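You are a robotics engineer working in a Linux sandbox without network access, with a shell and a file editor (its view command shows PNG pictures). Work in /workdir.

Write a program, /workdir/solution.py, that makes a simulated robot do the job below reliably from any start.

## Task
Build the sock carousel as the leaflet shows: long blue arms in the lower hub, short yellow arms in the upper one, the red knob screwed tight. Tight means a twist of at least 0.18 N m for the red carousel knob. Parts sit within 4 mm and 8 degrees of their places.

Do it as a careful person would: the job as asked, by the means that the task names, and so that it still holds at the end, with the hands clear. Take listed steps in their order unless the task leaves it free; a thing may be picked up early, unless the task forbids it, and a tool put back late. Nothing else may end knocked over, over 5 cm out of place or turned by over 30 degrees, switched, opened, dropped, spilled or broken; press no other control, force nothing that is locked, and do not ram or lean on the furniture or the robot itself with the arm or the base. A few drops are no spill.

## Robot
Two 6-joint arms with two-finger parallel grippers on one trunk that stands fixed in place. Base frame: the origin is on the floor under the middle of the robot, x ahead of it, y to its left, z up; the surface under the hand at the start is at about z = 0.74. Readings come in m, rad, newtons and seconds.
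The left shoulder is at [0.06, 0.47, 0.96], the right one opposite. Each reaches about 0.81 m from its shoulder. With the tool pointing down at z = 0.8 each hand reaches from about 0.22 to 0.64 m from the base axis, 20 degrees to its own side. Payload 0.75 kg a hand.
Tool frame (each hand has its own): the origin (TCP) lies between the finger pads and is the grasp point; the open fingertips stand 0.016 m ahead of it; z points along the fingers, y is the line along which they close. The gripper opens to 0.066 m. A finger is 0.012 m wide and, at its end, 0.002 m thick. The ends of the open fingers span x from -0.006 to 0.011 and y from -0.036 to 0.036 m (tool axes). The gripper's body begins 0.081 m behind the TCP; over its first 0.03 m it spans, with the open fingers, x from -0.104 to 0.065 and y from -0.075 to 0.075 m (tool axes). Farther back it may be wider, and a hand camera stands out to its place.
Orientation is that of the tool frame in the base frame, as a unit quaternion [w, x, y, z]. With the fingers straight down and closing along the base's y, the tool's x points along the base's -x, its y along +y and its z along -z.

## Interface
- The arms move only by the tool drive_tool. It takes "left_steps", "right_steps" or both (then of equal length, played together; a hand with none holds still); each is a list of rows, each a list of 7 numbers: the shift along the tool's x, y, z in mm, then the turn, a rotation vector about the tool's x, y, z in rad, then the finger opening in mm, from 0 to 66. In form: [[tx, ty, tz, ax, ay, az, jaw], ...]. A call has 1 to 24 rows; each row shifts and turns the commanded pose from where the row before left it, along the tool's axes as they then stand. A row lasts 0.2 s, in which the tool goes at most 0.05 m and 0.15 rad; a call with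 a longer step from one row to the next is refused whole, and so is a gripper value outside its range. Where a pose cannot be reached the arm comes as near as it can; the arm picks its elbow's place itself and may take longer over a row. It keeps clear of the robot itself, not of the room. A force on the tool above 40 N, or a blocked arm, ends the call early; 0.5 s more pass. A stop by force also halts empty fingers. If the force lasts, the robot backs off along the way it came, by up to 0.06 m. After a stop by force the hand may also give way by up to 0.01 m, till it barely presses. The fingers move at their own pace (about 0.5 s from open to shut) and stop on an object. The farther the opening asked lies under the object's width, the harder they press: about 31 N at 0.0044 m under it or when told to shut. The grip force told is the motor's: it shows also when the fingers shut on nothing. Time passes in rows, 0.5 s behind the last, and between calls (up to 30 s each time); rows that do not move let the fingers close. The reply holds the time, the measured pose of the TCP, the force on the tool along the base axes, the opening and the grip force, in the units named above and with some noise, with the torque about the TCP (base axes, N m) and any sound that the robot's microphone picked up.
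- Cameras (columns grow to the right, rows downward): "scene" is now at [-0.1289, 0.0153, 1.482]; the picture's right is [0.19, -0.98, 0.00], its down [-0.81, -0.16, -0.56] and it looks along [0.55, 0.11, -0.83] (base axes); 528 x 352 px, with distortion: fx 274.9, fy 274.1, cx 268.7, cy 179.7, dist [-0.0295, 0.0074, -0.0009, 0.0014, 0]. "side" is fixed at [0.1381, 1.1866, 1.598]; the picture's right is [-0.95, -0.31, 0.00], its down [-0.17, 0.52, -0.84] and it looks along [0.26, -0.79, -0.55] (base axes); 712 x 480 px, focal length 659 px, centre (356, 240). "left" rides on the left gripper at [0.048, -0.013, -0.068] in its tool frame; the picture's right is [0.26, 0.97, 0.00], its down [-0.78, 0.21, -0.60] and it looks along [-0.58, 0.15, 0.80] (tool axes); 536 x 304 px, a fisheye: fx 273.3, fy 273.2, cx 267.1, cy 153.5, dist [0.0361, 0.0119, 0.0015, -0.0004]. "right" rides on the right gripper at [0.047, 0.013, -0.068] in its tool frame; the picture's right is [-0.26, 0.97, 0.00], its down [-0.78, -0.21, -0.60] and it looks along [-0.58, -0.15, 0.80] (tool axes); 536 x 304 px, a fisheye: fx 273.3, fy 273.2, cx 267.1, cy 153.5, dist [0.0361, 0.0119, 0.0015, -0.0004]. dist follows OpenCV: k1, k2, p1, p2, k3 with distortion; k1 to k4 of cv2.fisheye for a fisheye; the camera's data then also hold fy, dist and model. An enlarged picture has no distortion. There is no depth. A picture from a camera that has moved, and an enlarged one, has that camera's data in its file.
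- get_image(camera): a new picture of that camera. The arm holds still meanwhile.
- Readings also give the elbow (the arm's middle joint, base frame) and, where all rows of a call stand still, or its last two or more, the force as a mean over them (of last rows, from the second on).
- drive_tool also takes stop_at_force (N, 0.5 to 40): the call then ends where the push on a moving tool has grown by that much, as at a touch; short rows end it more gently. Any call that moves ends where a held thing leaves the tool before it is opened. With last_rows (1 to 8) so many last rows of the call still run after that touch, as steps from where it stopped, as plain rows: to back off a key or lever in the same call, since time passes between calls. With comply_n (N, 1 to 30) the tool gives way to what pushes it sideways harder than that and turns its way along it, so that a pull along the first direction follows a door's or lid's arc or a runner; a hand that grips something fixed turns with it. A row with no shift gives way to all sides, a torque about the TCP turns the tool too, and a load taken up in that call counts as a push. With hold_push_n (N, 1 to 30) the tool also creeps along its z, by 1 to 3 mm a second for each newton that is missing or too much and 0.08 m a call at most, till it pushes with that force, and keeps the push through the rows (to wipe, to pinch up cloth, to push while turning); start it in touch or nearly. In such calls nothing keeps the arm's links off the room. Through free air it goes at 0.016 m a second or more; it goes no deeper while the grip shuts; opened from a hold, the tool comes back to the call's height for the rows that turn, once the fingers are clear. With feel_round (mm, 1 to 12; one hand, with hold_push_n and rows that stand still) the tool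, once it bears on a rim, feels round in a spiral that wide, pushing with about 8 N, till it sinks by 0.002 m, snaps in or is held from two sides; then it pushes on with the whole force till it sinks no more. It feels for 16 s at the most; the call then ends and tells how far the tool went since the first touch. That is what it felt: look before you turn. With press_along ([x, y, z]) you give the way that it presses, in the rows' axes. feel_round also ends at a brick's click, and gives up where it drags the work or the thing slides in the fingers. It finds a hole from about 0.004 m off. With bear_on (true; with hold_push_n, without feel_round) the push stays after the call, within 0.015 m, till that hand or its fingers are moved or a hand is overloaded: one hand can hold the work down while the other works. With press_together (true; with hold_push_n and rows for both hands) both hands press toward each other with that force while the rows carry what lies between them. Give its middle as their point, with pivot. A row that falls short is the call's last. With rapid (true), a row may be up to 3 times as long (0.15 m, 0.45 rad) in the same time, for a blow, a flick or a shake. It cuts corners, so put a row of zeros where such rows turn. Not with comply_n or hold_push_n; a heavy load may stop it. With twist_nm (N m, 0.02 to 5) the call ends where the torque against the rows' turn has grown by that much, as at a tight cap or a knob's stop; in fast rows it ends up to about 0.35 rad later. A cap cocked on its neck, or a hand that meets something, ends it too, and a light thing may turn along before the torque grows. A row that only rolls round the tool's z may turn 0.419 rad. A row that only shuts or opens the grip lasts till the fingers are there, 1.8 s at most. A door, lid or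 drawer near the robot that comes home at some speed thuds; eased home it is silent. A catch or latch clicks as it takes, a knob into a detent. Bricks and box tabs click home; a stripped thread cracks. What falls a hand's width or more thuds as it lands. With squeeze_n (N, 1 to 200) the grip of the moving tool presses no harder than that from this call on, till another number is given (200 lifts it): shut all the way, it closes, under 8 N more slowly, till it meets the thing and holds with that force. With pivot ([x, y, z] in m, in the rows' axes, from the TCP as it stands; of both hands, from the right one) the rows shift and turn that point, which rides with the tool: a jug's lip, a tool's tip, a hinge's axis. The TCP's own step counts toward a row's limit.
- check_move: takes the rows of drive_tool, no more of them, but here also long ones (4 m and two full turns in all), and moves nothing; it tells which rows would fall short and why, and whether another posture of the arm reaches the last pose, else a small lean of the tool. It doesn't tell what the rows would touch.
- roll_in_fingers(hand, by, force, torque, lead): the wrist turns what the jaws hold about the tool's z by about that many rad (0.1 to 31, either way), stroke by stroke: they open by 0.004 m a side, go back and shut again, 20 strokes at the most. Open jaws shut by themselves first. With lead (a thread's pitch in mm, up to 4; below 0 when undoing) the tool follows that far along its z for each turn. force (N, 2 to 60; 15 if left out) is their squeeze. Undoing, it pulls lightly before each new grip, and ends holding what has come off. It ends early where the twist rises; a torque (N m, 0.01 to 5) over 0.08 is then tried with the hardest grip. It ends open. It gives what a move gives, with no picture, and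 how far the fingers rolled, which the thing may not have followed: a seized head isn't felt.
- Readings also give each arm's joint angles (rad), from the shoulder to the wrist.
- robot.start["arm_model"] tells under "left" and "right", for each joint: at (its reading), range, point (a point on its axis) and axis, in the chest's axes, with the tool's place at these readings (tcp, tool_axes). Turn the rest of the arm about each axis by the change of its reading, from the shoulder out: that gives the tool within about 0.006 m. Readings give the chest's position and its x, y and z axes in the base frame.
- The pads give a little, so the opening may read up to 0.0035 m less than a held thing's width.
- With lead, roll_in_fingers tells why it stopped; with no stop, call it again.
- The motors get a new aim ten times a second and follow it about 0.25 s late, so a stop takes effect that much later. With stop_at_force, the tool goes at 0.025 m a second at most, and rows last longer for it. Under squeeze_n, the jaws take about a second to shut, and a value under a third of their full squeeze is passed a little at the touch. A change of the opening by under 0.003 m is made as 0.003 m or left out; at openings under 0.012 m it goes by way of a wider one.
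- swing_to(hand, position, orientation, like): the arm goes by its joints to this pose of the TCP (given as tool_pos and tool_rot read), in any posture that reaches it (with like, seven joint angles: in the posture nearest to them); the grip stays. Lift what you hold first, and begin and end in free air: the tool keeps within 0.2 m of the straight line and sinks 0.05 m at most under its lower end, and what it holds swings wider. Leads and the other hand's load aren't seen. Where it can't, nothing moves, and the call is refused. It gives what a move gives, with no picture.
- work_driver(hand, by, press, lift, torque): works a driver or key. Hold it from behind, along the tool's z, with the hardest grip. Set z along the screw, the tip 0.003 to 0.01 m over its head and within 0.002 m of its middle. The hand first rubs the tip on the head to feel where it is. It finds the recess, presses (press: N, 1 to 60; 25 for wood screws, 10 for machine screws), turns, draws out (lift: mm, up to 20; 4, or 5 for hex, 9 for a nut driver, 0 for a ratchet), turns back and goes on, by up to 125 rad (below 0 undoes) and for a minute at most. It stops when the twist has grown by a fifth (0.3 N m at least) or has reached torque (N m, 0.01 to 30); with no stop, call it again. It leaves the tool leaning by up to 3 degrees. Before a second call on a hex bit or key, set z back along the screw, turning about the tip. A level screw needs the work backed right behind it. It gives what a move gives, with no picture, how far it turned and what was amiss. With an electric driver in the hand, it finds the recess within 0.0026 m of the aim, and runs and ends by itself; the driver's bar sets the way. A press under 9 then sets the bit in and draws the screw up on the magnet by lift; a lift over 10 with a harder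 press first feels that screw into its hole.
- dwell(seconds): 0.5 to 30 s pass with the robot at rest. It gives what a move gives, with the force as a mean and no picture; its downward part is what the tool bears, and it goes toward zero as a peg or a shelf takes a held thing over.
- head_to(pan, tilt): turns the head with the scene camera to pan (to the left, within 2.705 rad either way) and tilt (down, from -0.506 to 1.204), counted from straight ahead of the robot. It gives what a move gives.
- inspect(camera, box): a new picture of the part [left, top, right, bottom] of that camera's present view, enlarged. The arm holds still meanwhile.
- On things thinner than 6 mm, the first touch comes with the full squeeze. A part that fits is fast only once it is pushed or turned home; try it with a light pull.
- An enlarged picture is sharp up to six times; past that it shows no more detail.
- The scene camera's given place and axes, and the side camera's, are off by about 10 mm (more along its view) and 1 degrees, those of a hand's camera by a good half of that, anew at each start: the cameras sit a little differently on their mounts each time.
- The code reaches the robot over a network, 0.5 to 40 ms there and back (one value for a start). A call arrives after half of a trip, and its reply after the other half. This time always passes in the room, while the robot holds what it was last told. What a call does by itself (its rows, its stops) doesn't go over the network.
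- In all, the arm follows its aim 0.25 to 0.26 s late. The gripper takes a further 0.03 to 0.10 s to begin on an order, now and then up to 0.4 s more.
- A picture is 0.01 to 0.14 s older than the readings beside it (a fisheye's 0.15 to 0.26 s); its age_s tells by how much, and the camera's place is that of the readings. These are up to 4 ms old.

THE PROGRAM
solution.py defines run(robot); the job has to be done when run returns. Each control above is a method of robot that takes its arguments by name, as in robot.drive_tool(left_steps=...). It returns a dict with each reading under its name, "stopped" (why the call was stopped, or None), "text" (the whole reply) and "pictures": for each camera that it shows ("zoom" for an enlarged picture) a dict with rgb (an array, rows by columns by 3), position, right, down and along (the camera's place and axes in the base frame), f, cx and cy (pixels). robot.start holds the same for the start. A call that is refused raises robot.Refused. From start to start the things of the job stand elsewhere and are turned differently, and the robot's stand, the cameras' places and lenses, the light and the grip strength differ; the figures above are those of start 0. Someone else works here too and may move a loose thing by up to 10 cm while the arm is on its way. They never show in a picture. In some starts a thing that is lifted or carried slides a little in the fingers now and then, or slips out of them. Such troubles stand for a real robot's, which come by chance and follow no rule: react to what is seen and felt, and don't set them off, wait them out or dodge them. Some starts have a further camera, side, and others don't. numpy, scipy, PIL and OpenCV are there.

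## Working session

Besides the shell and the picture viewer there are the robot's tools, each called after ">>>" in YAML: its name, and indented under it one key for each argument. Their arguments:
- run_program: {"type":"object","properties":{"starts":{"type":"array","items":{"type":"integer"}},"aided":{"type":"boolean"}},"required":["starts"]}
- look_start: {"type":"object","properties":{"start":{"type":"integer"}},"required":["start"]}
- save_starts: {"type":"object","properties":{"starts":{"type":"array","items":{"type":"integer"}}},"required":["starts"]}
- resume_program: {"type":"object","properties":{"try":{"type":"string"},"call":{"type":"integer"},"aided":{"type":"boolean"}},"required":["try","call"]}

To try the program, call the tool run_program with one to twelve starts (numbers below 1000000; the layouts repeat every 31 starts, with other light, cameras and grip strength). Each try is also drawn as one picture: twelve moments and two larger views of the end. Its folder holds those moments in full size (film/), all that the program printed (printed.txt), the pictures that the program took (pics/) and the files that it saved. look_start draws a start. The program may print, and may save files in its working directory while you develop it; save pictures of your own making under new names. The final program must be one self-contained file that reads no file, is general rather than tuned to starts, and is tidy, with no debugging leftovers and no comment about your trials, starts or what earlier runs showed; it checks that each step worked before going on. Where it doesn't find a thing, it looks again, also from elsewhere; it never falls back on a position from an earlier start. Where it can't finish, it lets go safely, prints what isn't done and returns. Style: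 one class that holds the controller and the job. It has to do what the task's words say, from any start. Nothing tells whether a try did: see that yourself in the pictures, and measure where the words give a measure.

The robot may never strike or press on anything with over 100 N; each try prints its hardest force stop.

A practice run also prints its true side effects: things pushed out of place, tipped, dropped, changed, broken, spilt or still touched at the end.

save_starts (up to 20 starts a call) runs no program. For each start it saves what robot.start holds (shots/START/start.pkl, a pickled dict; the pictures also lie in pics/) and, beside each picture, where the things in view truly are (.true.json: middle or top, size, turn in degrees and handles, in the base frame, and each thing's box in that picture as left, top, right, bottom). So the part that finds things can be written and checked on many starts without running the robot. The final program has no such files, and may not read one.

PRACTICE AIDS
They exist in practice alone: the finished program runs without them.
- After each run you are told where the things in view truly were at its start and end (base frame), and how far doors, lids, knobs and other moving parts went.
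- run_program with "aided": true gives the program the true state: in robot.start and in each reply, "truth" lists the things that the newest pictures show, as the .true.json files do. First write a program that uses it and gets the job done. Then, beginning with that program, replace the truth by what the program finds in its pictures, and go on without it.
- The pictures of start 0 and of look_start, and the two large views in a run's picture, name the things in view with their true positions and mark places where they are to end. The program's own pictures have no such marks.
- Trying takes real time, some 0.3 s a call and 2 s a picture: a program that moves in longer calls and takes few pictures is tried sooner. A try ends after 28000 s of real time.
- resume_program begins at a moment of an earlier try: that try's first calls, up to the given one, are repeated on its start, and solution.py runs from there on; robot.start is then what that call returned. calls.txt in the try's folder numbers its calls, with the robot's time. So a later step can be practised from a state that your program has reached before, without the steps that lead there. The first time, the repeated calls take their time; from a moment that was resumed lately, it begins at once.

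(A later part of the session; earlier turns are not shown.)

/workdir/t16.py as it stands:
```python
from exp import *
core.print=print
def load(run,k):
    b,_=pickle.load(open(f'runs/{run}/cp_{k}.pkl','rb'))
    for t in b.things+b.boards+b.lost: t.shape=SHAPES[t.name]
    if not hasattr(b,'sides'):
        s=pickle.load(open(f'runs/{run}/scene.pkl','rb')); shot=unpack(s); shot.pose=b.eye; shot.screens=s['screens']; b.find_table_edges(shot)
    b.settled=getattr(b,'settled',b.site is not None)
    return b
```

```bash
cd /workdir && cat src/25_models.py src/20_shapes.py
```

```text
def hub_shape(colour):
    slot = np.array([(12.65, -4.27, 24), (24.4, -4.27, 24), (24.4, 4.27, 24), (12.65, 4.27, 24)])
    marks = [(carry(rz(72 * i), slot), "dark") for i in range(5)] + [(ring(5.57, z), "dark") for z in (0, 24)]
    return shape("hub", colour, [lathe((28, 0), (29, 1), (29, 23), (28, 24))], marks)


def arm_shape(colour, end, pegs):
    """The origin is the middle of the tenon's root, x runs out along the bar."""
    bar = np.vstack([block((-5.25, end), (-3.2, 3.2), (0.5, 9)), block((-4.75, end - 0.5), (-3.7, 3.7), (0.5, 9)),
                     block((-4.75, end - 0.5), (-3.2, 3.2), (0, 9.5))])
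    tenon = np.vstack([block((-5.45, 5.45), (-3.8, 3.8), (0, -17.6)), block((-3.8, 3.8), (-2.2, 2.2), (-20.3,))])
    return shape("arm", colour, [bar, tenon], extras=[block((x - 4.5, x + 4.5), (-3.3, 3.3), (-23, 0)) for x in pegs], end=end)


def board_shape(dowels):
    """A board with its rack of two notched rails, and its dowels."""
    rails = [block((x - 3, x + 3), (-100, 100), (8, 35)) for x in (21, 63)]
    notches = [block((x - 3, x + 3), (y + side - 2, y + side + 2), (35, 42))
               for x in (21, 63) for y in range(-80, 81, 40) for side in (-7, 7)]
    dowels = [lathe((6, 8), (6, 24)) + (x, y, 0) for x, y in dowels]
    return shape("board", "wood", [block((-130, 130), (-125, 125), (0, 8))], extras=rails + notches + dowels,
                 half=np.array([130, 125]))


SHAPES = {
    "foot": shape("foot", None, [lathe((75, 0), (75, 11), (14, 20)), lathe((4.95, 20), (4.95, 224.4)),
                                 lathe((3.9, 224.4), (3.9, 235.6)), lathe((3.1, 235.6), (3.1, 238))]),
    "post": shape("post", None, [lathe((12, 0), (12, 75))],
                  [(ring(radius, z), kind) for radius, kind in ((12, "edge"), (6.5, "dark")) for z in (0, 75)]),
    "blue hub": hub_shape("blue"),
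    "blue arm": arm_shape("blue", 121.7, (46, 80, 114)),
    "spool": shape("spool", None, [lathe((27, 10.7), (27, 13.5)), lathe((11.5, 13.5), (11.5, 56))],
                   [(ring(11.5, 56), "edge"), (ring(5.6, 56), "dark")], [lathe((11.5, 0), (11.5, 10.7))]),
    "yellow hub": hub_shape("yellow"),
    "yellow arm": arm_shape("yellow", 87.8, (46, 80)),
    "cover": shape("cover", "teal", [lathe((28, 10.7), (28, 18.8), (22.3, 23), (11, 26)), lathe((11.5, 0), (11.5, 10.7))],
                   [(ring(5.6, 26), "dark")]),
    "knob": shape("knob", "red", [lathe((9.4, 0), (9.4, 14)), lathe((14.2, 14), (14.2, 25.8), (9.7, 28))], rough=0.6),
    "canopy": shape("canopy", None, [lathe((156, 96), (156, 129)), lathe((107, 176), (107, 209))]),
    "left board": board_shape([(-75, -16)]),
    "right board": board_shape([(-75, 89), (-75, -89)]),
}
HOLDS = {"foot": {60: 10, 90: 10, 150: 10, 215: 10}, "post": {60: 24, 45: 24}, "hub": {14: 58, 17: 58}, "spool": {42: 23, 34: 23},
         "cover": {15: 56}, "knob": {20: 29, 7: 19}}
SIDE_TILTS = {"post": 90, "hub": 90, "spool": 110, "cover": 30, "knob": 72}
SEATS = {"foot": 0, "post": 20, "blue hub": 95, "spool": 119, "yellow hub": 175, "cover": 199, "knob": 225}
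PARTS = {"left": ["blue hub", "knob", "post"] + ["blue arm"] * 5,
         "right": ["yellow hub", "cover", "spool"] + ["yellow arm"] * 5}

FINGER = np.vstack([block((-4, 9), (0.5, 3), (16,)), block((-32, 32), (0.5, 26), (-60, -81))])
FINGERS = [solid(FINGER), solid(FINGER * (1, -1, 1))]
HAND_BODY = [solid(block((-35, 35), (-75, 75), (-81, -125))), solid(block((-35, 35), (-35, 35), (-125, -200))),
             solid(block((-104, -30), (-24, 24), (-81, -140))), solid(block((25, 65), (-28, 28), (-54, -90)))]
HAND_POINTS, FINGER_POINTS = skin(HAND_BODY, 10), skin(FINGERS[:1], 6)
LOW_CORNERS = np.vstack([block((-4, 9), (-10, 10), (16,)), *(piece.corners for piece in HAND_BODY)])
FOREARM_POINTS = np.vstack([ring(45, z, 12) for z in range(0, 331, 15)])
FOREARM = solid(np.vstack([ring(35, 0, 8), ring(35, 330, 8)]))
LEAFLET_ROOM = block((410,), range(-290, 291, 10), range(0, 301, 10))
BODY_ROOM, WRIST_RADIUS = 4, 50
TABLE, STAND_FRONT, STAND_TOP, BOARD_TOP = 740.0, 215, 835.0, 8
SLOT_RADIUS, ROD_TOP, RAIL_TOP, TENON = 18.5, 238, 35, 20.3
KNOB_GRIP, STROKE, PITCH, TWIST, ATTEMPTS = 27, 330, 1.25, 0.3, 8
TABLE_VIEW = block((260, 780), (-520, 640), (TABLE, TABLE + 60))


def finger_poses(tool, jaw):
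    return tool @ at(y=jaw / 2), tool @ at(y=-jaw / 2)


def hand_bodies(jaw, load=None):
    """The convex bodies of a hand and its load: their poses in the tool's frame, and the room each is given."""
    bodies = [(pose, piece, 0) for pose, piece in zip(finger_poses(np.eye(4), jaw), FINGERS)]
    bodies += [(np.eye(4), piece, BODY_ROOM) for piece in HAND_BODY]
    return bodies + [(load.grip, piece, 0) for piece in (load.shape.solids if load else ())]


def hand_points(jaw):
    finger = FINGER_POINTS + (0, jaw / 2, 0)
    return np.vstack([HAND_POINTS, finger, finger * (1, -1, 1)])


def room_round(bodies, points, limit):
    points = points[norm(points - (0, 0, -80), axis=1) < 220 + limit]
    for pose, piece, pad in bodies:
        limit = min(limit, distance(piece, carry(inv(pose), points), limit + pad) - pad)
    return limit


def opening(hand):
    return max(hand.jaw, hand.width)


def friction_band(hand, q):
    """How far a command has to lie from each joint's angle to move it down, and to move it up."""
    _, elbow, wrist, tool = frames = links(hand, q)
    upper, fore, tip = np.diff([pose[:3, 3] for pose in frames], axis=0) @ rz(q[0])[:3, 0] / 1000
    twist, bend = np.cross(UP, tool[:3, 2]) @ np.c_[elbow[:3, 2], wrist[:3, 1]]
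    down = [-0.13, -0.25 - 4.5 * upper - 4.7 * fore - 2.3 * tip, -0.14 - 2 * fore - 0.4 * tip, -0.16, -0.18, -0.1]
    up = [0.13, 0.16 - 1.9 * upper - fore - tip, 0.29 - 0.9 * fore - 0.6 * tip, 0.15, 0.29, 0.1]
    return np.array([down, up]) - (0, 0, 0, 0.5 * twist, 0.15 * bend, 0)


def strain(q):
    """How awkward a posture is for fine work."""
    return abs(q[3]) / 8 + max(abs(q[4]) - 60, 0) / 3 + max(25 - abs(q[4]), 0) + max(45 - q[2], 0) / 2


def worth_mending(hand, error):
    """An error of place without the part along a stretched arm, which only wide swings of its joints would mend."""
    along, spare = unit(links(hand, hand.q)[2][:3, 3] - hand.shoulder), np.clip((50 - hand.q[2]) / 5, 0, 3.5)
    return error - along * np.clip(error @ along, -spare, spare)


def slot_pose(hub_pose, k):
    return hub_pose @ rz(72 * k) @ at(SLOT_RADIUS, 0, 24)


def arm_grasps(end):
    """Ways to hold an arm across its bar, or edgewise by a peg; a skewed one squares up as the jaws shut."""
    found = []

    def add(x, z, side, lean, turn, offsets, width, skews):
        square = at(x, 0, z) @ side @ ry(180 + lean) @ rz(turn)
        for offset, skew in itertools.product(offsets, skews):
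            found.append(Record(tool=at(x, 0, z) @ rx(skew) @ at(-x, 0, -z) @ square @ at(*offset), width=width,
                                grip=inv(square @ at(*offset)), middle=np.array([x, 0, z]), across=square[:3, 1],
                                style=(x, z, lean, turn, side.tobytes(), offset[2]),
                                cost=abs(skew) + abs(offset[1]) / 2 + 5 * (z < 0)))

    for x, lean, turn in itertools.product((14, 22, 30, 38, 46, 54, 63, 72, 85, 100), range(-60, 61, 15), (0, 180)):
        add(x, 4.7, rx(0), lean, turn, [(-2, 0, -11), (-2, 0, -5)], 7.5, (0, -20, 20, -35, 35))
    for lean, turn, roll in itertools.product(range(-45, 46, 15), (0, 180), (90, -90, 180)):
        back = 16 - (2.5 - 6.5 * abs(np.sin(np.radians(lean)))) / np.cos(np.radians(lean))
        offsets = [(-2.5, shift, -back) for shift in (0, -4, 4)]
        for x in 22, 29, 63, 97:
            add(x, 4.7, rx(roll), lean, turn, offsets, 7.5 if roll == 180 else 9.5, (0, -20, 20))
        for x, width in ((0, 10.9), (46, 9), (80, 9)) if roll != 180 else ():
            add(x, -11, rx(roll) @ rz(90), lean, turn, offsets[:1], width, (0,))
    return [grasp for grasp in found if grasp.middle[0] < end - 6]


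def round_grasps(kind):
    """Ways to hold a round part across its axis; the steepest leans are for one that lies upside down."""
    found = []
    leans = (0, 15, 25, 32, 40, 50, 62, 70, 80, 90, 115, 140, 165, 180, -15, -30, -65)
    for (height, width), lean, back, bearing in itertools.product(HOLDS[kind].items(), leans, (6, 11), range(0, 360, 15)):
        tool = at(z=height) @ rz(bearing) @ ry(180 - lean) @ at(*((0, 0, -back - 2) if kind == "knob" else (-2, 0, -back)))
        found.append(Record(tool=tool, width=width, grip=inv(tool), middle=height * UP, across=None,
                            style=(height, lean, back), cost=back - 6))
    return found


@functools.cache
def grasps(name):
    """Ways to hold a thing: the tool's pose in the thing's frame, and the thing's middle and width between the pads."""
    model = SHAPES[name]
    return arm_grasps(model.end) if model.kind == "arm" else round_grasps(model.kind)


def gripped(relative, grasp):
    """A thing's pose in the tool's frame once the jaws have centred it and squared it up."""
    across = unit(relative[1, :3] * (1, 1, 0)) if grasp.across is None else grasp.across
    square = swing_onto(relative[:3, :3] @ across, np.array([0, 1, 0])) @ placed(relative, 0)
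    return at(*carry(relative, grasp.middle) * (1, 0, 1)) @ square @ at(*-grasp.middle)


# ---------------------------------------------------------------------------- shapes

def ring(radius, z, sides=40):
    turns = np.arange(sides) * 2 * np.pi / sides
    return np.c_[radius * np.cos(turns), radius * np.sin(turns), np.full(sides, z)]


def lathe(*profile):
    return np.vstack([ring(radius, z) for radius, z in profile])


def block(xs, ys, zs):
    return np.array(list(itertools.product(xs, ys, zs)), float)


def solid(corners):
    """A convex body: its corners, its faces as half-spaces and a ball round it."""
    hull = ConvexHull(corners)
    faces = hull.equations[np.unique(hull.equations.round(3), axis=0, return_index=True)[1]]
    middle = (corners.min(0) + corners.max(0)) / 2
    return Record(corners=corners, faces=faces, middle=middle, radius=norm(corners - middle, axis=1).max(),
                  low=corners.min(0), high=corners.max(0), triangles=corners[hull.simplices])


def skin(solids, pitch=4.0):
    """Points about a pitch apart on the surfaces of convex bodies."""
    points = []
    for triangle in np.vstack([piece.triangles for piece in solids]):
        n = int(norm(triangle - np.roll(triangle, 1, 0), axis=1).max() / pitch * 1.5) + 1
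        i, j = np.nonzero(np.add.outer(np.arange(n + 1), np.arange(n + 1)) <= n)
        points.append(np.c_[i, j, n - i - j] @ triangle / n)
    points = np.vstack(points)
    points = points[np.argsort(-norm(points - points.mean(0), axis=1))]
    return points[np.unique((points / pitch).round(), axis=0, return_index=True)[1]]


def shape(kind, colour, pieces, marks=(), extras=(), rough=0.1, **more):
    """A thing's model: the convex pieces whose outline shows, marks on its top and bottom, and further pieces."""
    solids = [solid(corners) for corners in (*pieces, *extras)]
    corners = np.vstack([piece.corners for piece in solids])
    middle = (corners.min(0) + corners.max(0)) / 2
    return Record(kind=kind, colour=colour, shown=len(pieces), solids=solids, marks=list(marks), corners=corners,
                  points=skin(solids), key=skin(solids[:len(pieces)], 12), middle=middle, radius=norm(corners - middle, axis=1).max(),
                  height=corners[:, 2].max(), rough=rough, **more)


def pierced(piece, eye, points, reach):
    """Which rays from the eye through the points meet a convex body within a share of their length."""
    start = piece.faces[:, :3] @ eye + piece.faces[:, 3]
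    rate = (points - eye) @ piece.faces[:, :3].T
    cross = -start / np.where(np.abs(rate) < 1e-9, 1e-9, rate)
    enter, leave = np.where(rate < 0, cross, 0).max(1), np.where(rate >= 0, cross, np.inf).min(1)
    return enter < np.minimum(leave, reach)


def distance(piece, points, limit):
    """About how far the nearest point lies outside a convex body, up to a limit."""
    near = points[((points > piece.low - limit) & (points < piece.high + limit)).all(1)]
    if not len(near):
        return limit
    return min(limit, (near @ piece.faces[:, :3].T + piece.faces[:, 3]).max(1).min())
```

```bash
cd /workdir && cat src/30_vision.py src/50_looking.py
```

```text
# ---------------------------------------------------------------------------- pictures

def shot_from(picture, pose):
    rgb = picture["rgb"].astype(np.float32)
    logs = np.log(cv2.GaussianBlur(rgb, (0, 0), 0.8) + 6)
    return Record(rgb=rgb, logs=logs, f=picture["f"], centre=np.array([picture["cx"], picture["cy"]]) - 0.5,
                  size=np.array(rgb.shape[1::-1]), pose=pose, layers={}, screens=[], doubt=(0.6, 0.15))


def camera_pose(picture):
    axes = np.transpose([picture["right"], picture["down"], picture["along"]])
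    return frame(np.array(picture["position"]) * 1000, Rotation.from_matrix(axes).as_matrix())


def layer(shot, name, blur=0):
    """How far each pixel has a colour (0 to 1), is "tinted", "light" or "white", or its log colour (None)."""
    if (name, blur) not in shot.layers:
        if blur:
            image = cv2.GaussianBlur(layer(shot, name), (0, 0), blur)
        elif name is None:
            image = shot.logs
        elif name == "light":
            image = shot.logs.mean(2)
        elif name == "white":
            image = shot.logs.min(2)
        elif name == "tinted":
            image = np.clip((np.ptp(shot.logs, axis=2) - 0.35) / 0.2, 0, 1)
        else:
            warmth = cv2.blur(np.clip(shot.logs[..., 0] - shot.logs[..., 2], 0, 0.7), (int(0.15 * shot.f),) * 2)
            sides = [shot.logs @ np.float32((a, b - a, -b)) + c * warmth + offset for a, b, c, offset in COLOURS[name]]
            image = np.clip(np.min(sides, 0) / 0.5, 0, 1)
        shot.layers[name, blur] = image
    return shot.layers[name, blur]


def pixels(shot, points):
    local = carry(inv(shot.pose), points)
    return local[..., :2] / np.maximum(local[..., 2:], 1) * shot.f + shot.centre


def inside(shot, spots, margin=4):
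    return ((spots > margin) & (spots < shot.size - 1 - margin)).all(-1)


def sample(image, spots):
    spots = spots.astype(np.float32)
    return cv2.remap(image, spots[..., 0], spots[..., 1], cv2.INTER_LINEAR, borderMode=cv2.BORDER_REPLICATE)


def covered(eye, points, screens, colour=None):
    """Which points are hidden by screens, or stand before a screen of their own colour."""
    hidden = np.zeros(len(points), bool)
    rays = (points - eye) / norm(points - eye, axis=1)[:, None]
    middles = np.reshape([pose[:3, :3] @ piece.middle + pose[:3, 3] - eye for pose, piece, _ in screens], (-1, 3))
    close = (middles @ rays.T) ** 2 > ((middles ** 2).sum(1) - [piece.radius ** 2 for _, piece, _ in screens])[:, None]
    for k in np.flatnonzero(close.any(1)):
        (pose, piece, tint), near = screens[k], close[k] & ~hidden
        hidden[near] = pierced(piece, (eye - pose[:3, 3]) @ pose[:3, :3], (points[near] - pose[:3, 3]) @ pose[:3, :3],
                               np.inf if colour and tint == colour else 0.998)
    return hidden


def screens_of(things):
    return [(thing.pose, piece, thing.shape.colour if k < thing.shape.shown else None)
            for thing in things for k, piece in enumerate(thing.shape.solids)]


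def outline(thing, shot, others=(), pitch=6):
    """Points in a thing's frame on its visible edges, their outward normals in the picture, and their kinds."""
    model, eye = thing.shape, shot.pose[:3, 3]
    lines = [(piece.corners, "rim") for piece in model.solids[:model.shown]]
    local = carry(inv(thing.pose), eye)
    lines += [(corners, kind) for corners, kind in model.marks
              if (local[2] - corners[0, 2] if corners[0, 2] else -local[2]) > 0.12 * norm(local[:2])]
    found = []
    for k, (corners, kind) in enumerate(lines):
        spots = np.clip(pixels(shot, carry(thing.pose, corners)), -5000, 5000)
        first = cv2.convexHull(spots.astype(np.float32), returnPoints=False)[:, 0]
        second = np.roll(first, -1)
        sides = spots[second] - spots[first]
        lengths = norm(sides, axis=1) + 1e-9
        along = np.arange(pitch / 2, lengths.sum(), pitch)
        side = np.searchsorted(np.cumsum(lengths), along)
        share = 1 - (np.cumsum(lengths)[side] - along) / lengths[side]
        points = corners[first[side]] + share[:, None] * (corners[second[side]] - corners[first[side]])
        normals = (sides[:, ::-1] * (1, -1) / lengths[:, None])[side]
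        found.append(np.c_[points, normals, np.full(len(side), EDGE_KINDS.index(kind)), np.full(len(side), k)])
    found = np.vstack(found)
    found = found[inside(shot, pixels(shot, carry(thing.pose, found[:, :3])))]
    world = carry(thing.pose, found[:, :3])
    depth = (world - eye) @ shot.pose[:3, 2]
    beside = world + found[:, 3:5] @ shot.pose[:3, :2].T * (2.5 * depth / shot.f)[:, None]
    beside += (eye - world) * (0.7 / depth)[:, None]
    screens, rim = screens_of([thing, *others]) + shot.screens, found[:, 5] == 0
    hidden = np.zeros(len(found), bool)
    hidden[rim] = covered(eye, beside[rim], screens, model.colour)
    hidden[~rim] = covered(eye, beside[~rim], screens)
    found = found[~hidden]
    return Record(points=found[:, :3], normals=found[:, 3:5], kinds=found[:, 5], line=found[:, 6])


def contrast(shot, colour, kinds, step, blur=0):
    """How well the step from outside to inside fits each edge point's kind, from -1 to 1."""
    def of_kind(kind):
        if kind == "dark":
            return np.clip(-step(layer(shot, "light", blur)) / 0.6, -1, 1)
        if kind == "rim" and colour:
            return step(layer(shot, colour, blur))
        return np.minimum(norm(step(layer(shot, None, blur)), axis=-1) / 0.5, 1)

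    return sum((kinds == k)[:, None] * of_kind(kind) for k, kind in enumerate(EDGE_KINDS) if k in kinds)


def find_edges(thing, shot, edge, reach):
    """The picture's edges within a reach of pixels across an outline, and their weights."""
    spots = pixels(shot, carry(thing.pose, edge.points))
    shifts = np.arange(-reach - 3, reach + 3.1, 0.5)
    probes = spots[:, None] + shifts[:, None] * edge.normals[:, None]

    def step(image):
        row = sample(image, probes)
        return (row[:, :-8] + row[:, 1:-7] + row[:, 2:-6] - row[:, 6:-2] - row[:, 7:-1] - row[:, 8:]) / 3

    fitting = np.maximum(contrast(shot, thing.shape.colour, edge.kinds, step) - 0.03, 0)
    strength = np.sqrt(fitting * norm(step(shot.rgb), axis=-1) / 150)
    shifts, each = shifts[4:-4], np.arange(len(spots))
    best = np.argmax((strength * np.exp(-0.5 * (shifts / reach) ** 2))[:, 1:-1], 1) + 1
    before, peak, after = strength[each, best - 1], strength[each, best], strength[each, best + 1]
    shift = shifts[best] + np.clip(0.25 * (before - after) / np.minimum(before - 2 * peak + after, -1e-6), -0.5, 0.5)
    return spots + shift[:, None] * edge.normals, np.clip((peak - 0.03) / 0.15, 0, 1)


def edge_terms(thing, shot, edge, hits):
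    """How far the outline lies from the found edges, and how it moves with the thing and with the camera."""
    relative = inv(shot.pose) @ thing.pose
    local = carry(relative, edge.points)
    miss = ((hits - local[:, :2] / local[:, 2:] * shot.f - shot.centre) * edge.normals).sum(1)
    slope = np.c_[edge.normals, -(edge.normals * local[:, :2]).sum(1) / local[:, 2]] * shot.f / local[:, 2:]
    own = slope @ relative[:3, :3]
    return miss, np.c_[own, np.cross(edge.points, own)], -np.c_[slope, np.cross(local, slope)]


def spread(millimetres, degrees, relative=np.eye(4)):
    """The covariance of a pose, from its doubts along the axes of a frame in which it is the relative pose."""
    lever = adjoint(relative) * np.r_[np.broadcast_to(millimetres, 3), np.radians(np.broadcast_to(degrees, 3))]
    return lever @ lever.T


def fit(things, doubts, shots, reaches=(12, 8, 5, 3, 2, 2)):
    """Moves the things, and the cameras within their doubts, till the outlines lie on the pictures' edges.

    Sets the match of each thing and picture (the share of outline that was found); gives the poses' covariance.
    """
    bodies = [*things, *shots]
    priors = [body.pose for body in bodies]
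    stiffness = inv(block_diag(*doubts, *(spread(*shot.doubt) for shot in shots)))
    for reach in reaches:
        pairs = []
        for (i, thing), (j, shot) in itertools.product(enumerate(things), enumerate(shots, len(things))):
            edge = outline(thing, shot, [other for other in things if other is not thing], 5 + reach / 2)
            rough = thing.shape.rough * shot.f / norm((thing.pose - shot.pose)[:3, 3])
            if len(edge.points):
                pairs.append((i, j, edge, rough, *find_edges(thing, shot, edge, reach + int(rough))))
        for _ in range(3):
            normal, tally = stiffness.copy(), np.zeros((len(bodies), 2))
            pull = stiffness @ np.concatenate([gap(body.pose, prior) for body, prior in zip(bodies, priors)])
            for i, j, edge, rough, hits, weights in pairs:
                miss, *slopes = edge_terms(bodies[i], bodies[j], edge, hits)
                tally[[i, j]] += (weights * (np.abs(miss) < 1.1 + rough)).sum(), len(miss)
                scale = np.hypot(0.4 * reach, rough)
                weights = weights / (1 + (miss / scale) ** 2) ** 2 / (1.25 * scale) ** 2
                slopes, index = np.hstack(slopes), np.r_[6 * i:6 * i + 6, 6 * j:6 * j + 6]
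                normal[np.ix_(index, index)] += slopes.T @ (slopes * weights[:, None])
                pull[index] += slopes.T @ (weights * miss)
            for body, step in zip(bodies, np.linalg.solve(normal, pull).reshape(-1, 6)):
                body.pose = nudge(body.pose, step)
    for body, (found, total) in zip(bodies, tally):
        body.match, body.score = found / max(total, 20), 2 * found - total
    return inv(normal)[:6 * len(things), :6 * len(things)]


def slide(thing, shots, shifts, grain, others=()):
    """For each shift of a thing, how well its outline then fits the pictures, seen at a grain in mm."""
    total, count = np.zeros(len(shifts)), np.zeros(len(shifts))
    for shot in shots:
        size = np.clip(grain * shot.f / norm(carry(thing.pose, thing.shape.middle) - shot.pose[:3, 3]), 1, 16)
        edge = outline(thing, shot, others, max(5, 2 * size))
        if not len(edge.points):
            continue
        spots = pixels(shot, carry(thing.pose, edge.points)[:, None] + shifts)
        across = edge.normals[:, None] * max(size, 1.5)

        def step(image):
            return sample(image, spots - across) - sample(image, spots + across)

        seen = inside(shot, spots, 1)
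        total += (contrast(shot, thing.shape.colour, edge.kinds, step, round(size / 2)) * seen).sum(0)
        count += (0.5 + 0.5 * seen).sum(0)
    return total / np.maximum(count, 10)


def turned(thing, turn):
    """The pose of a thing after a turn about the vertical through its middle."""
    middle = carry(thing.pose, thing.shape.middle)
    return at(*middle) @ rz(turn) @ at(*-middle) @ thing.pose


def best_move(thing, shots, shifts, turns=(0,), others=()):
    """The pose, of all with one of the shifts and turns, in which a thing fits the pictures best."""
    poses = [turned(thing, turn) for turn in turns]
    scores = np.array([slide(Record(shape=thing.shape, pose=pose), shots, shifts, 2, others) for pose in poses])
    scores -= 0.002 * norm(shifts, axis=1) + 0.001 * np.minimum(np.abs(turns), 9)[:, None]
    turn, shift = np.unravel_index(scores.argmax(), scores.shape)
    return at(*shifts[shift]) @ poses[turn]


def across(shot, thing, span):
    """Shifts of a thing square to the line of sight."""
    return grid(span, 1.5) @ swing_onto(UP, carry(thing.pose, thing.shape.middle) - shot.pose[:3, 3])[:3, :3].T


def register(things, options, shots, span=12, tie=0.1):
    """Gives things that set of poses, and the cameras those shifts, with which they fit the pictures best.

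    The things but the first may lie off their poses, at a cost for each mm.
    """
    results = []
    for poses in options:
        trial = [Record(shape=thing.shape, pose=pose) for thing, pose in zip(things, poses)]
        total, moves = -0.02 * norm(gap(things[0].pose, poses[0])[3:]), []
        for shot in shots:
            shifts = across(shot, trial[0], span)
            first, *rest = [slide(one, [shot], shifts, 2, [other for other in trial if other is not one]) for one in trial]
            costs = tie * cdist(shifts, shifts)
            scores = first + sum((score - costs).max(1) for score in rest) - 0.003 * norm(shifts, axis=1)
            total, moves = total + scores.max(), moves + [shifts[scores.argmax()]]
        results.append((total, poses, moves))
    _, poses, moves = max(results, key=lambda result: result[0])
    for thing, pose in zip(things, poses):
        thing.pose = pose
    for shot, move in zip(shots, moves):
        shot.pose = at(*-move) @ shot.pose


def grid(span, pitch):
    steps = np.arange(-(span // pitch), span // pitch + 1) * pitch
    return block(steps, steps, (0,))


def boxes_over(spots, size, most, aspect):
    """Boxes within a picture of a size, at most about so many pixels high, that together hold the spots."""
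    low, high = np.clip(spots.min(0), 0, size), np.clip(spots.max(0), 0, size)
    counts = np.maximum(np.ceil((high - low) / (aspect, 1) / most), 1).astype(int)
    half = np.clip((((high - low) / counts + 10) / (aspect, 1)).max(), 60, size[1]) / 2 * np.array([aspect, 1])
    middles = [np.clip(low + (high - low) * (np.array(k) + 0.5) / counts, half, size - half) for k in np.ndindex(*counts)]
    return [[int(value) for value in (*(middle - half), *(middle + half))] for middle in middles]

    # ------------------------------------------------------------------------ looking

    def screens(self, *hands):
        """The robot's hands and forearms, which hide things from the cameras."""
        found = []
        for hand in hands or self.hands:
            found += [(pose, piece, None) for pose, piece in zip(finger_poses(hand.pose, hand.width), FINGERS)]
            found += [(hand.pose, piece, None) for piece in HAND_BODY[:3]]
            found.append((links(hand, hand.q)[1], FOREARM, None))
        return found

    def enlarged(self, camera, spots, most):
        lens = self.robot.start["pictures"][camera]
        boxes = boxes_over(spots * lens["f"] + (lens["cx"], lens["cy"]), np.array(lens["rgb"].shape[1::-1]), most,
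                           1.5 if camera == "scene" else 1)
        self.rest()
        return stitched([self.robot.inspect(camera=camera, box=box)["pictures"]["zoom"] for box in boxes])

    def snap(self, hand, points, margin=12, most=300):
        """An enlarged picture from a hand's camera that holds the points."""
        self.rest()
        pose = hand.pose @ hand.mount
        local = (carry(inv(pose), points)[:, None] + ring(margin, 0, 8)).reshape(-1, 3)
        aside = norm(local[:, :2], axis=1, keepdims=True)
        spots = local[:, :2] / aside * np.minimum(np.arctan2(aside, local[:, 2:]), 0.9)
        shot = shot_from(self.enlarged(hand.name, spots, most), pose)
        shot.hand, shot.read, shot.screens, shot.points = hand, hand.read, self.screens(), points
        return shot

    def overview(self, points, margin=15):
        """An enlarged picture from the scene camera that holds the points."""
        local = (carry(inv(self.eye), points)[:, None] + ring(margin, 0, 8)).reshape(-1, 3)
        shot = shot_from(self.enlarged("scene", local[:, :2] / local[:, 2:], 85), self.eye)
        shot.screens, shot.doubt = self.screens(), (1.0, 0.05)
        return shot

    def viewpoint(self, hand, points, span, bearing, rise, roll=None, extra=np.zeros((0, 3)), screens=(), unlike=()):
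        """A free posture from which the hand's camera sees points from about a bearing and an elevation."""
        cloud, target = np.vstack([self.obstacles(hand), extra]), (points.min(0) + points.max(0)) / 2
        sight, options = unit(hand.mount[:3, :3] @ (0, -0.17, 1)), []
        held = swing_onto(sight, UP) @ at(*-hand.mount[:3, 3])
        for turn, tilt, far in itertools.product(range(-80, 81, 20), (0, -12, 12, -25), (1, 1.3)):
            view = at(*target) @ rz(bearing + turn) @ ry(-90 - min(rise + tilt, 90)) @ at(z=-span * far)
            cost = abs(turn) * np.cos(np.radians(rise)) + abs(tilt) + 40 * (far - 1)
            cost += sum(4 * max(55 - angle(view[:3, 2], target - shot.pose[:3, 3]), 0) for shot in unlike)
            for spin in range(-180, 180, 24):
                q = inverse(hand, view @ rz(spin) @ held, 8)
                if q is not None:
                    effort = np.abs(q - hand.q).max() / 6 if roll is None else abs(q[5] - roll)
                    options.append((cost + effort + abs(q[3]) / 6, q))
        best, least = None, np.inf
        for cost, q in sorted(options, key=lambda option: option[0]):
            if cost > least:
                break
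            cost += 150 * self.hidden(hand, q, points, screens)
            if cost < least and self.room(hand, q, cloud) > 25:
                best, least = q, cost
        return best

    def hidden(self, hand, q, points, screens=()):
        """The share of points that a hand's camera would not see from a posture."""
        tool = forward(hand, q)
        camera = tool @ hand.mount
        fingers = [(pose, piece, None) for pose, piece in zip(finger_poses(tool, hand.jaw - 4), FINGERS)]
        local = carry(inv(camera), points)
        return (covered(camera[:3, 3], points, [*fingers, *screens]) | (np.abs(local[:, 1]) > 0.55 * local[:, 2])).mean()

    def look(self, hand, points, span, bearing, rise, margin=12, most=300, **options):
        """Takes a hand's camera to see points; gives its picture, or None where it cannot get to."""
        q = self.viewpoint(hand, points, span, bearing, rise, **options)
        if q is None:
            return None
        self.travel(hand, q)
        return self.snap(hand, points, margin, most)

    def locate(self, thing, shot, span, turns=(0,), doubt=(8, 6)):
        """Searches a thing within a span of where it is expected, and fits it to a picture."""
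        thing.pose = best_move(thing, [shot], grid(span, 2.5), turns)
        fit([thing], [spread(*doubt, placed(thing.pose, 0))], [Record(**vars(shot))], (20, 14, 10, 6, 4, 3, 2))
        return thing.match
```

```bash
cd /workdir && cat exp.py && cat ed.py && cat stub.sh build.sh
```

```text
"dev: logging subclass"
from dev import *
import tru
from t10 import report
import builtins,resource
core.print=lambda *a: log('PRINT',*a,[f.name for f in traceback.extract_tb(sys.exc_info()[2]) if f.filename.endswith('core.py')][1:] if sys.exc_info()[0] else '')
core.ATTEMPTS=5
D=[1,1,1,57.3,57.3,57.3]
class Dev(CarouselBuilder):
    n=0
    def snap(self,*a,**k):
        s=super().snap(*a,**k); Dev.n+=1; s.n=Dev.n; return s
    def overview(self,*a,**k):
        s=super().overview(*a,**k); Dev.n+=1; s.n=Dev.n; return s
    def save(self,things,shots,tag):
        for s in shots: cv2.imwrite(f'{s.n:03d}_{tag}.jpg'.replace(' ',''),draw(things,s))
    def locate(self,thing,shots,*a,**k):
        p=thing.pose; m=super().locate(thing,shots,*a,**k); shots=[shots]; log(' locate',shots[0].n,thing.shape.kind,'%.2f %d'%(m,thing.score),thing.pose[:3,3],gap(p,thing.pose)*D); self.save([thing],shots,thing.shape.kind); return m
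    def swing(self,hand,q):
        try: super().swing(hand,q)
        except self.robot.Refused:
            o=self.other(hand); log(' refused',hand.name,hand.q.round(),'->',q.round(),forward(hand,q)[:3,3].round(),'room %.0f'%self.room(hand,q,self.arm_points(o)),'other',o.q.round()); raise
    def creep(self,hand,point,target,*a):
        e=target-carry(hand.pose,point); a0=forward(hand,hand.aim)[:3,3]; m=super().creep(hand,point,target,*a); log('  creep',e.round(1),'cmd',(forward(hand,hand.aim)[:3,3]-a0).round(1),'->',m.round(1),'F',self.reply[hand.name+'_contact_force']); return m
    def sink(self,hand,tip,steps,*a,**k):
        z=hand.pose[2,3]; c=self.robot.n; r=super().sink(hand,tip,steps,*a,**k); log(' sink',r,'%.1f of %.1f'%(z-hand.pose[2,3],sum(steps)),'extra calls',self.robot.n-c-len(steps)); return r
    def glide(self,hand,goal,*a,**k):
        r=super().glide(hand,goal,*a,**k); log('  glide',hand.name,goal[:3,3].round(),'miss',(goal[:3,3]-hand.pose[:3,3]).round(1),np.degrees(gap(hand.pose,goal)[3:]).round(1),'q',hand.q.round(0),'F',self.reply[hand.name+'_contact_force'],'w %.1f'%hand.width); return r
    def set_jaw(self,hand,*a):
        p=hand.pose; super().set_jaw(hand,*a)
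        if a[0]==0 or len(a)>1: log('  jaw',hand.name,a,'%.1f'%hand.width,self.reply[hand.name+'_grasp_force'],(hand.pose[:3,3]-p[:3,3]).round(1))
    def spy_fit(self,f,*a,**k):
        old=core.fit; seen=[]
        def g(things,d,shots,*b): r=old(things,d,shots,*b); seen.append((things,shots)); return r
        core.fit=g
        try: return f(*a,**k),seen[-1]
        finally: core.fit=old
    def observe(self,hand,task,shots,steady=False):
        p,w=hand.held.pose,task.work.pose; c=[s.pose for s in shots]
        pickle.dump(dict(shots=[pack(s)|dict(rgb=cv2.imencode('.jpg',s.rgb.astype(np.uint8),[1,96])[1],doubt=s.doubt,screens=[(a,k,t) for a,k,t in s.screens if len(k.corners)<17]) for s in shots],part=(hand.held.name,p),work=(task.work.name,w),arms=[(a.name,a.pose) for a in task.work.arms.values()],pivots=self.pivots(hand),steady=steady),open(f'obs_{shots[-1].n:03d}.pkl','wb'))
        r,((part,work),_)=self.spy_fit(super().observe,hand,task,shots,steady); self.save([part,work],shots,'obs')
        log(' observe',[s.n for s in shots],r,'%.2f %.2f'%(part.match,work.match),np.array([s.match for s in shots]),'part',(gap(p,part.pose)*D).round(1),'work',(work.pose[:3,3]-w[:3,3]).round(1),np.degrees(gap(w,work.pose)[3:]).round(1),'cam',*[(s.pose-a)[:3,3].round(1) for s,a in zip(shots,c)],'sep %.0f'%angle(shots[0].pose[:3,3]-w[:3,3]-(238*UP if task.work is self.foot else 0),shots[-1].pose[:3,3]-w[:3,3]-(238*UP if task.work is self.foot else 0)),'tip',(carry(inv(task.goal()),carry(part.pose,task.tip))-task.tip).round(1)); return r
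    def height_of(self,part,task,shot):
        c=shot.pose; r,(pair,_)=self.spy_fit(super().height_of,part,task,shot); self.save(pair,[shot],'conf'); log(' height',shot.n,part.name,r and round(r,1),np.array([t.match for t in pair]),'cam',(shot.pose-c)[:3,3].round(1)); return r
    def confirm(self,part):
        r=super().confirm(part); log('confirm',part.name,r); return r
    def refit(self,hand,thing,tilt):
        p=thing.pose; old=self.snap; keep=[]
        def sn(*a,**k): keep.append(old(*a,**k)); return keep[-1]
        self.snap=sn
        try: super().refit(hand,thing,tilt)
        finally: del self.snap
        self.save([thing],keep,'grip'); log(' grip',keep[0].n,(gap(p,thing.pose)*D).round(1))
    def roll(self,hand,*a,**k):
        r=super().roll(hand,*a,**k); R=self.reply; n=hand.name; log(' roll',a,'q6 %.1f'%hand.q[5],hand.pose[:3,3].round(1),'F',R[n+'_contact_force'],'T',R[n+'_wrist_torque'],'w %.1f'%hand.width); return r
    def press_home(self,arm): p=arm.proud; super().press_home(arm); log('PRESS %.1f -> %.1f'%(p,arm.proud))
    def put_down(self,hand): t=hand.held; super().put_down(hand); log('PUT',t.name,t.pose[:3,3].round(),'tilt %.0f'%angle(t.pose[:3,2],UP))
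    def choose_site(self): s=super().choose_site(); log('site',self.foot.pose[:3,3].round(),s.round(),[int(norm((s-h.shoulder)[:2])) for h in self.hands]); return s
    def plan_fetch(self,thing,later):
        t=time.process_time(); p=super().plan_fetch(thing,later); log('plan',thing.name,thing.pose[:3,3].round(),p and (p.hand.name,p.last.name,p.grasp.style[:4],p.final.style[:4],'room %.1f cost %.0f'%(p.room,p.cost),p.q.round()),'%.1fs'%(time.process_time()-t)); return p
    def enter(self,hand,task):
        log('enter',hand.name,hand.held.name,' '.join('%s=%s'%(k,np.round(v)) for k,v in vars(task.way).items())); return super().enter(hand,task)
    def meeting(self,g,*a):
        t=time.process_time(); q=super().meeting(g,*a); log('meeting',q.round(),forward(g,q)[:3,3].round(),'%.1fs'%(time.process_time()-t)); return q
    def survey(self,hand):
        t=time.process_time(); shots=super().survey(hand); self.save(self.things+self.boards,shots,'survey'); pickle.dump([pack(s)|dict(screens=s.screens) for s in shots],open(f'survey_{hand.name}.pkl','wb')); log('survey',[s.size for s in shots],[int(s.f) for s in shots],'%.0fs'%(time.process_time()-t)); return shots
    def first_look(self):
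        s=super().first_look(); pickle.dump(pack(s)|dict(screens=s.screens),open('scene.pkl','wb')); log('rough',self.front,report(self,start_no())); return s
    def calibrate_all(self,shot):
        e=self.eye; super().calibrate_all(shot); log('eye',gap(e,self.eye)*D,self.front); log('cal',[(h.offset,gap(h.nominal,h.mount)[:3]) for h in self.hands],np.array([s.miss for s in self.sightings]))
    def prepare(self):
        super().prepare(); log('fine',report(self,start_no(),False),np.array([x.match for x in self.boards]))
    def search(self,name,shots,region):
        t=super().search(name,shots,region)
        if region.sum()<2000 or self.lost:
            self.save([t],shots,'exam'); log(' examine',shots[0].n,name,'%.2f'%t.match,t.pose[:3,3].round(1),'hd %.0f tilt %.0f'%(heading(t.pose[:3,0]),angle(t.pose[:3,2],UP)))
        return t
    def turn_hub(self,hub,turn):
        p=hub.pose; log('turn',turn); super().turn_hub(hub,turn); log(' turned %.1f'%heading((inv(p)@hub.pose)[:3,0]))
    def find_turn(self,hand,hub):
        old=core.fit; t=time.process_time()
        def f(things,d,shots,*a):
            r=old(things,d,shots,*a); self.save(things,shots,'turn'); log(' find_turn',shots[0].n,np.array([x.match for x in things]),np.array([heading(x.pose[:3,0])%72 for x in things]).round(1)); return r
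        core.fit=f
        try: super().find_turn(hand,hub)
        finally: core.fit=old
    def checkpoint(self,tag):
        r=self.robot; rep=self.reply; tr=self.troubles; tasks=[(t,t.task) for t in self.things+self.lost]; self.robot=self.reply=self.troubles=None
        for t,_ in tasks: t.task=None
        pickle.dump((self,Dev.n),open(f'cp_{tag}.pkl','wb')); self.robot=r; self.reply=rep; self.troubles=tr
        for t,k in tasks: t.task=k
        log('CHECKPOINT',tag,'call',r.n,'t',rep['time'],'real %.0f cpu %.0f mem %d'%(time.time()-r.t0,time.process_time(),resource.getrusage(0).ru_maxrss//1024))
def start_no(): return int(os.getcwd().split('start')[-1].split('_')[0])
def resume(robot,run,tag):
    b,Dev.n=pickle.load(open(f'/workdir/runs/{run}/cp_{tag}.pkl','rb')); r=Spy(robot); now=robot.start; r.start=pickle.load(open(f'/workdir/runs/{run}/start.pkl','rb')); pickle.dump(r.start,open('start.pkl','wb')); b.robot=r; b.troubles=(RuntimeError,r.Refused); b.note(now)
    for t in b.things+b.boards+b.lost: t.shape=SHAPES[t.name]
    return b
def go(robot,run=None,tag=None,last=99):
    try:
        if run: b=resume(robot,run,tag)
        else: b=Dev(Spy(robot)); pickle.dump(robot.start,open('start.pkl','wb'))
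        for k,step in enumerate(b.steps()):
            if run and k<=tag: continue
            if k>last: break
            log('STEP',k,step[0]); b.persist(*step[1:]); b.checkpoint(k)
        if last==99: b.stand_clear()
        log('DONE')
        return b
    except Exception: log('FAILED',traceback.format_exc())
import glob
def find(old):
    hits=[p for p in sorted(glob.glob('/workdir/src/*.py')) if old in open(p).read()]
    assert len(hits)==1,(hits,old[:70]); return hits[0]
def sub(old,new):
    p=find(old); s=open(p).read(); assert s.count(old)==1,('many',old[:70]); open(p,'w').write(s.replace(old,new))
def cut(start,end,new):
    p=find(start); s=open(p).read(); i=s.index(start); j=s.index(end,i) if end else len(s); open(p,'w').write(s[:i]+new+s[j:])
#!/bin/sh
printf "import sys; sys.path.insert(0,'/workdir')\nfrom exp import *\ndef run(robot): %s\n" "$1" > /workdir/solution.py
cd /tmp && python3 -c "import runpy; runpy.run_path('/workdir/solution.py')['run']" && cat /workdir/solution.py
#!/bin/sh
cd /workdir; cat src/*.py > core.py; python3 -c "import core"
```

```bash
cd /workdir && cat dry.py && cat st2.py && ls runs/028_start74 | grep -v jpg | head -50 && head -c 1500 runs/028_start74/calls.txt
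```

```text
"kinematic dry run of the whole job from a surveyed state"
from t16 import *
import exp,dev,resource
out=[]
def say(*a): out.append(' '.join(str(x) for x in a)); V and print(*a,flush=True)
V=os.environ.get('V')
core.print=lambda *a: say('PRINT',*a,[f.name for f in traceback.extract_tb(sys.exc_info()[2]) if f.filename.endswith('core.py')][1:] if sys.exc_info()[0] else '')
class Refused(Exception): pass
class Dry(CarouselBuilder):
    swings=0
    def put(self,hand,q): hand.read=q-hand.offset; hand.aim=q; self.update(hand)
    def swing(self,hand,q): self.put(hand,q); self.swings+=1
    def follow(self,hand,path,free=True): self.put(hand,path[-1])
    def shift(self,hand,v,pitch=4):
        o=postures(hand,at(*v)@hand.pose)
        if not o: raise RuntimeError('shift out of reach')
        self.put(hand,min(o,key=lambda q:np.abs(q-hand.q).max()))
    def creep(self,hand,point,target,pitch=4): self.shift(hand,target-carry(hand.pose,point)); return np.zeros(3)
    def set_jaw(self,hand,o,squeeze=200): hand.jaw=o; hand.width=o or getattr(self,'w',0); self.w=0
    def take(self,thing,plan,*a):
        g=plan.grasp; V and say('  take',thing.name,plan.hand.name,g.style[:4],'extra',g.cost,'room %.1f cost %.0f'%(plan.room,plan.cost),plan.q.round())
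        if g.cost>5: say('awk',thing.name,g.style[:3],g.cost)
        self.gw=g.width-1; super().take(thing,plan,*a)
    def approach(self,hand,tool,via): r=super().approach(hand,tool,via); self.w=self.gw; return r
    def relax(self,hand): pass
    def rest(self): pass
    def glance(self,*a): pass
    def measure_grip(self,*a): pass
    def find_foot(self,*a): pass
    def snap(self,hand,*a): return Record(pose=hand.pose@hand.mount,screens=[])
    def overview(self,*a): return Record(pose=self.eye,screens=[])
    def search(self,name,shots,region): return Record(match=1,pose=self.ex.pose)
    def examine(self,t): self.ex=t; return super().examine(t)
    def observe(self,*a): return True
    def height_of(self,part,task,shot): part.pose=task.place(); return 5 if part.shape.kind=='arm' and not part.fitted and len(task.base.arms) in (1,4) else 0
    def find_turn(self,hand,hub): self.set_jaw(hand,66)
    def turn_hub(self,hub,turn): say('turn%s%.0f'%(hub.name[0],turn)); super().turn_hub(hub,turn)
    def hand_over(self,g,t,later):
        say('HO',g.held.name); look=self.look; self.look=lambda *a,**k: look(*a,**k) and None
        try: super().hand_over(g,t,later)
        finally: del self.look
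    def sink(self,h,tip,steps,*a,**k): return super().sink(h,tip,steps,*a,**k) if len(steps)!=7 or steps[0]!=5 else super().sink(h,tip,[12],*a,**k) and False
    def put_down(self,hand): t=hand.held; super().put_down(hand); say('PUT',t.name,t.pose[:3,3].round())
    def refit(self,*a): pass
    def grip_knob(self,h,*a): self.gw=self.w=28; sj=self.set_jaw; self.set_jaw=lambda h,o: (setattr(self,'w',28),sj(h,o)); super().grip_knob(h,*a); del self.set_jaw
    def roll(self,h,*a,**k): self.reply={h.name+'_wrist_torque':[0,0,1]}; return bool(k)
    def choose_site(self): s=super().choose_site(); say('site',self.foot.pose[:2,3].round(),s[:2].round(),'edge %.0f'%(s[0]-self.front[0]),[int(norm((s-h.shoulder)[:2])) for h in self.hands]); return s
    def checkpoint(self,f):
        for t in self.things: t.task=None
        pickle.dump((self,0),open(f,'wb'))
def dry(run,tag):
    b=load(run,tag); b.__class__=Dry; b.robot=Record(Refused=Refused); b.sag=0; b.troubles=(RuntimeError,); b.site=getattr(b,'site',None); [setattr(t,'proud',0) for t in b.things]; out.clear(); t0=time.process_time(); T=[]
    try:
        for k,step in enumerate(b.steps()):
            if k<=(0 if tag=="new" else int(tag)-(int(tag)>0 and int(run[:3])<28)): continue
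            t=time.process_time(); V and say('STEP',k); b.persist(*step[1:]); T.append(round(time.process_time()-t))
    except Exception as e: say('FAILED at',k,e if isinstance(e,RuntimeError) else traceback.format_exc()); b.checkpoint(f'runs/{run}/cp_dry.pkl')
    print(run,'%.0fs %dMB'%(time.process_time()-t0,resource.getrusage(0).ru_maxrss//1024),T,'swings',b.swings,'' if V else '; '.join(out),flush=True)
if __name__=='__main__':
    for r in sys.argv[1:]: r,_,tag=r.partition(':'); dry(r,tag or 'new')
import re,glob
import numpy as np
R=[]
for d in sorted(glob.glob('runs/02[678]_start*')):
    m=0
    L=open(d+'/log.txt',errors='ignore').read().split('\n')
    for i,l in enumerate(L):
        if l.startswith('enter'): m=1;e=l;ref=0;prev=[x for x in L[max(0,i-6):i] if 'glide' in x][-1:]
        elif m and 'refused swing' in l: ref+=1
        elif m and l.startswith(' observe'):
            m=0
            g=lambda k:np.array(re.search(k+r' \[(.*?)\]',l).group(1).split(),float)
            if ' True ' in l: R.append((g('tip')[2]+g('work')[2]-g('part')[2],g('work')[2],g('part')[2],ref,d[5:],e[:110]))
R.sort()
for r in R[:12]+R[-3:]: print('%.1f w%.1f p%.1f'%r[:3],*r[3:])
print(len(R),np.percentile([r[0] for r in R],[5,25,50,75,95]))
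calls.txt
cp_0.pkl
cp_1.pkl
cp_10.pkl
cp_11.pkl
cp_12.pkl
cp_13.pkl
cp_14.pkl
cp_15.pkl
cp_16.pkl
cp_17.pkl
cp_18.pkl
cp_19.pkl
cp_2.pkl
cp_20.pkl
cp_3.pkl
cp_4.pkl
cp_5.pkl
cp_6.pkl
cp_7.pkl
cp_8.pkl
cp_9.pkl
film
film.png
log.txt
obs_038.pkl
obs_040.pkl
obs_047.pkl
obs_049.pkl
obs_060.pkl
obs_062.pkl
obs_063.pkl
obs_064.pkl
obs_069.pkl
obs_071.pkl
obs_072.pkl
obs_073.pkl
obs_074.pkl
obs_075.pkl
obs_077.pkl
obs_084.pkl
obs_086.pkl
obs_087.pkl
obs_088.pkl
obs_093.pkl
obs_095.pkl
obs_096.pkl
obs_097.pkl
obs_104.pkl
obs_105.pkl
1 0.8 s swing_to
2 1.5 s swing_to
3 3.5 s swing_to
4 5.5 s swing_to
5 6.6 s head_to
6 7.7 s dwell
7 7.7 s get_image
8 7.8 s inspect
9 7.8 s inspect
10 7.9 s inspect
11 7.9 s inspect
12 8.0 s inspect
13 8.0 s inspect
14 8.1 s inspect
15 8.1 s inspect
16 30.1 s swing_to
17 31.2 s dwell
18 31.2 s inspect
19 33.6 s swing_to
20 34.6 s dwell
21 34.7 s inspect
22 37.1 s swing_to
23 38.1 s dwell
24 38.1 s inspect
25 39.8 s swing_to
26 41.0 s swing_to
27 42.0 s dwell
28 42.0 s inspect
29 44.0 s swing_to
30 45.5 s swing_to
31 46.5 s dwell
32 46.5 s inspect
33 48.7 s swing_to
34 50.4 s swing_to
35 51.4 s dwell
36 51.5 s inspect
37 53.5 s swing_to
38 54.5 s dwell
39 54.6 s inspect
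40 56.1 s swing_to
41 57.1 s dwell
42 57.2 s inspect
43 59.1 s swing_to
44 61.2 s swing_to
45 62.3 s dwell
46 62.3 s inspect
47 65.0 s swing_to
48 66.1 s dwell
49 66.1 s inspect
50 68.8 s swing_to
51 69.9 s dwell
52 69.9 s inspect
53 72.1 s swing_to
54 73.1 s dwell
55 73.2 s inspect
56 75.3 s swing_to
57 76.5 s swing_to
58 77.5 s dwell
59 77.5 s inspect
60 80.1 s swing_to
61 81.1 s dwell
62 81.1 s inspect
63 83.1 s swing_to
64 84.2 s dwell
65 84.2 s inspect
66 85.5 s swing_to
67 86.5 s dwell
68 86.6 s inspect
69 88.6 s swing_to
70 90.4 s swing_to
71 91.8 s dwell
72 91.8 s inspect
73 91.8 s inspect
74 91.9 s inspect
75 91.9 s inspect
76 94.2 s swing_to
77 95.2 s dwell
78 95.3 s inspect
79 95.3 s inspect
80 95.4 s inspect
81 95.4 s inspect
82 96.9 s swing_to
83 97.9 s dwell
84 98.0 s inspect
85 98.0 s inspect
86 
```

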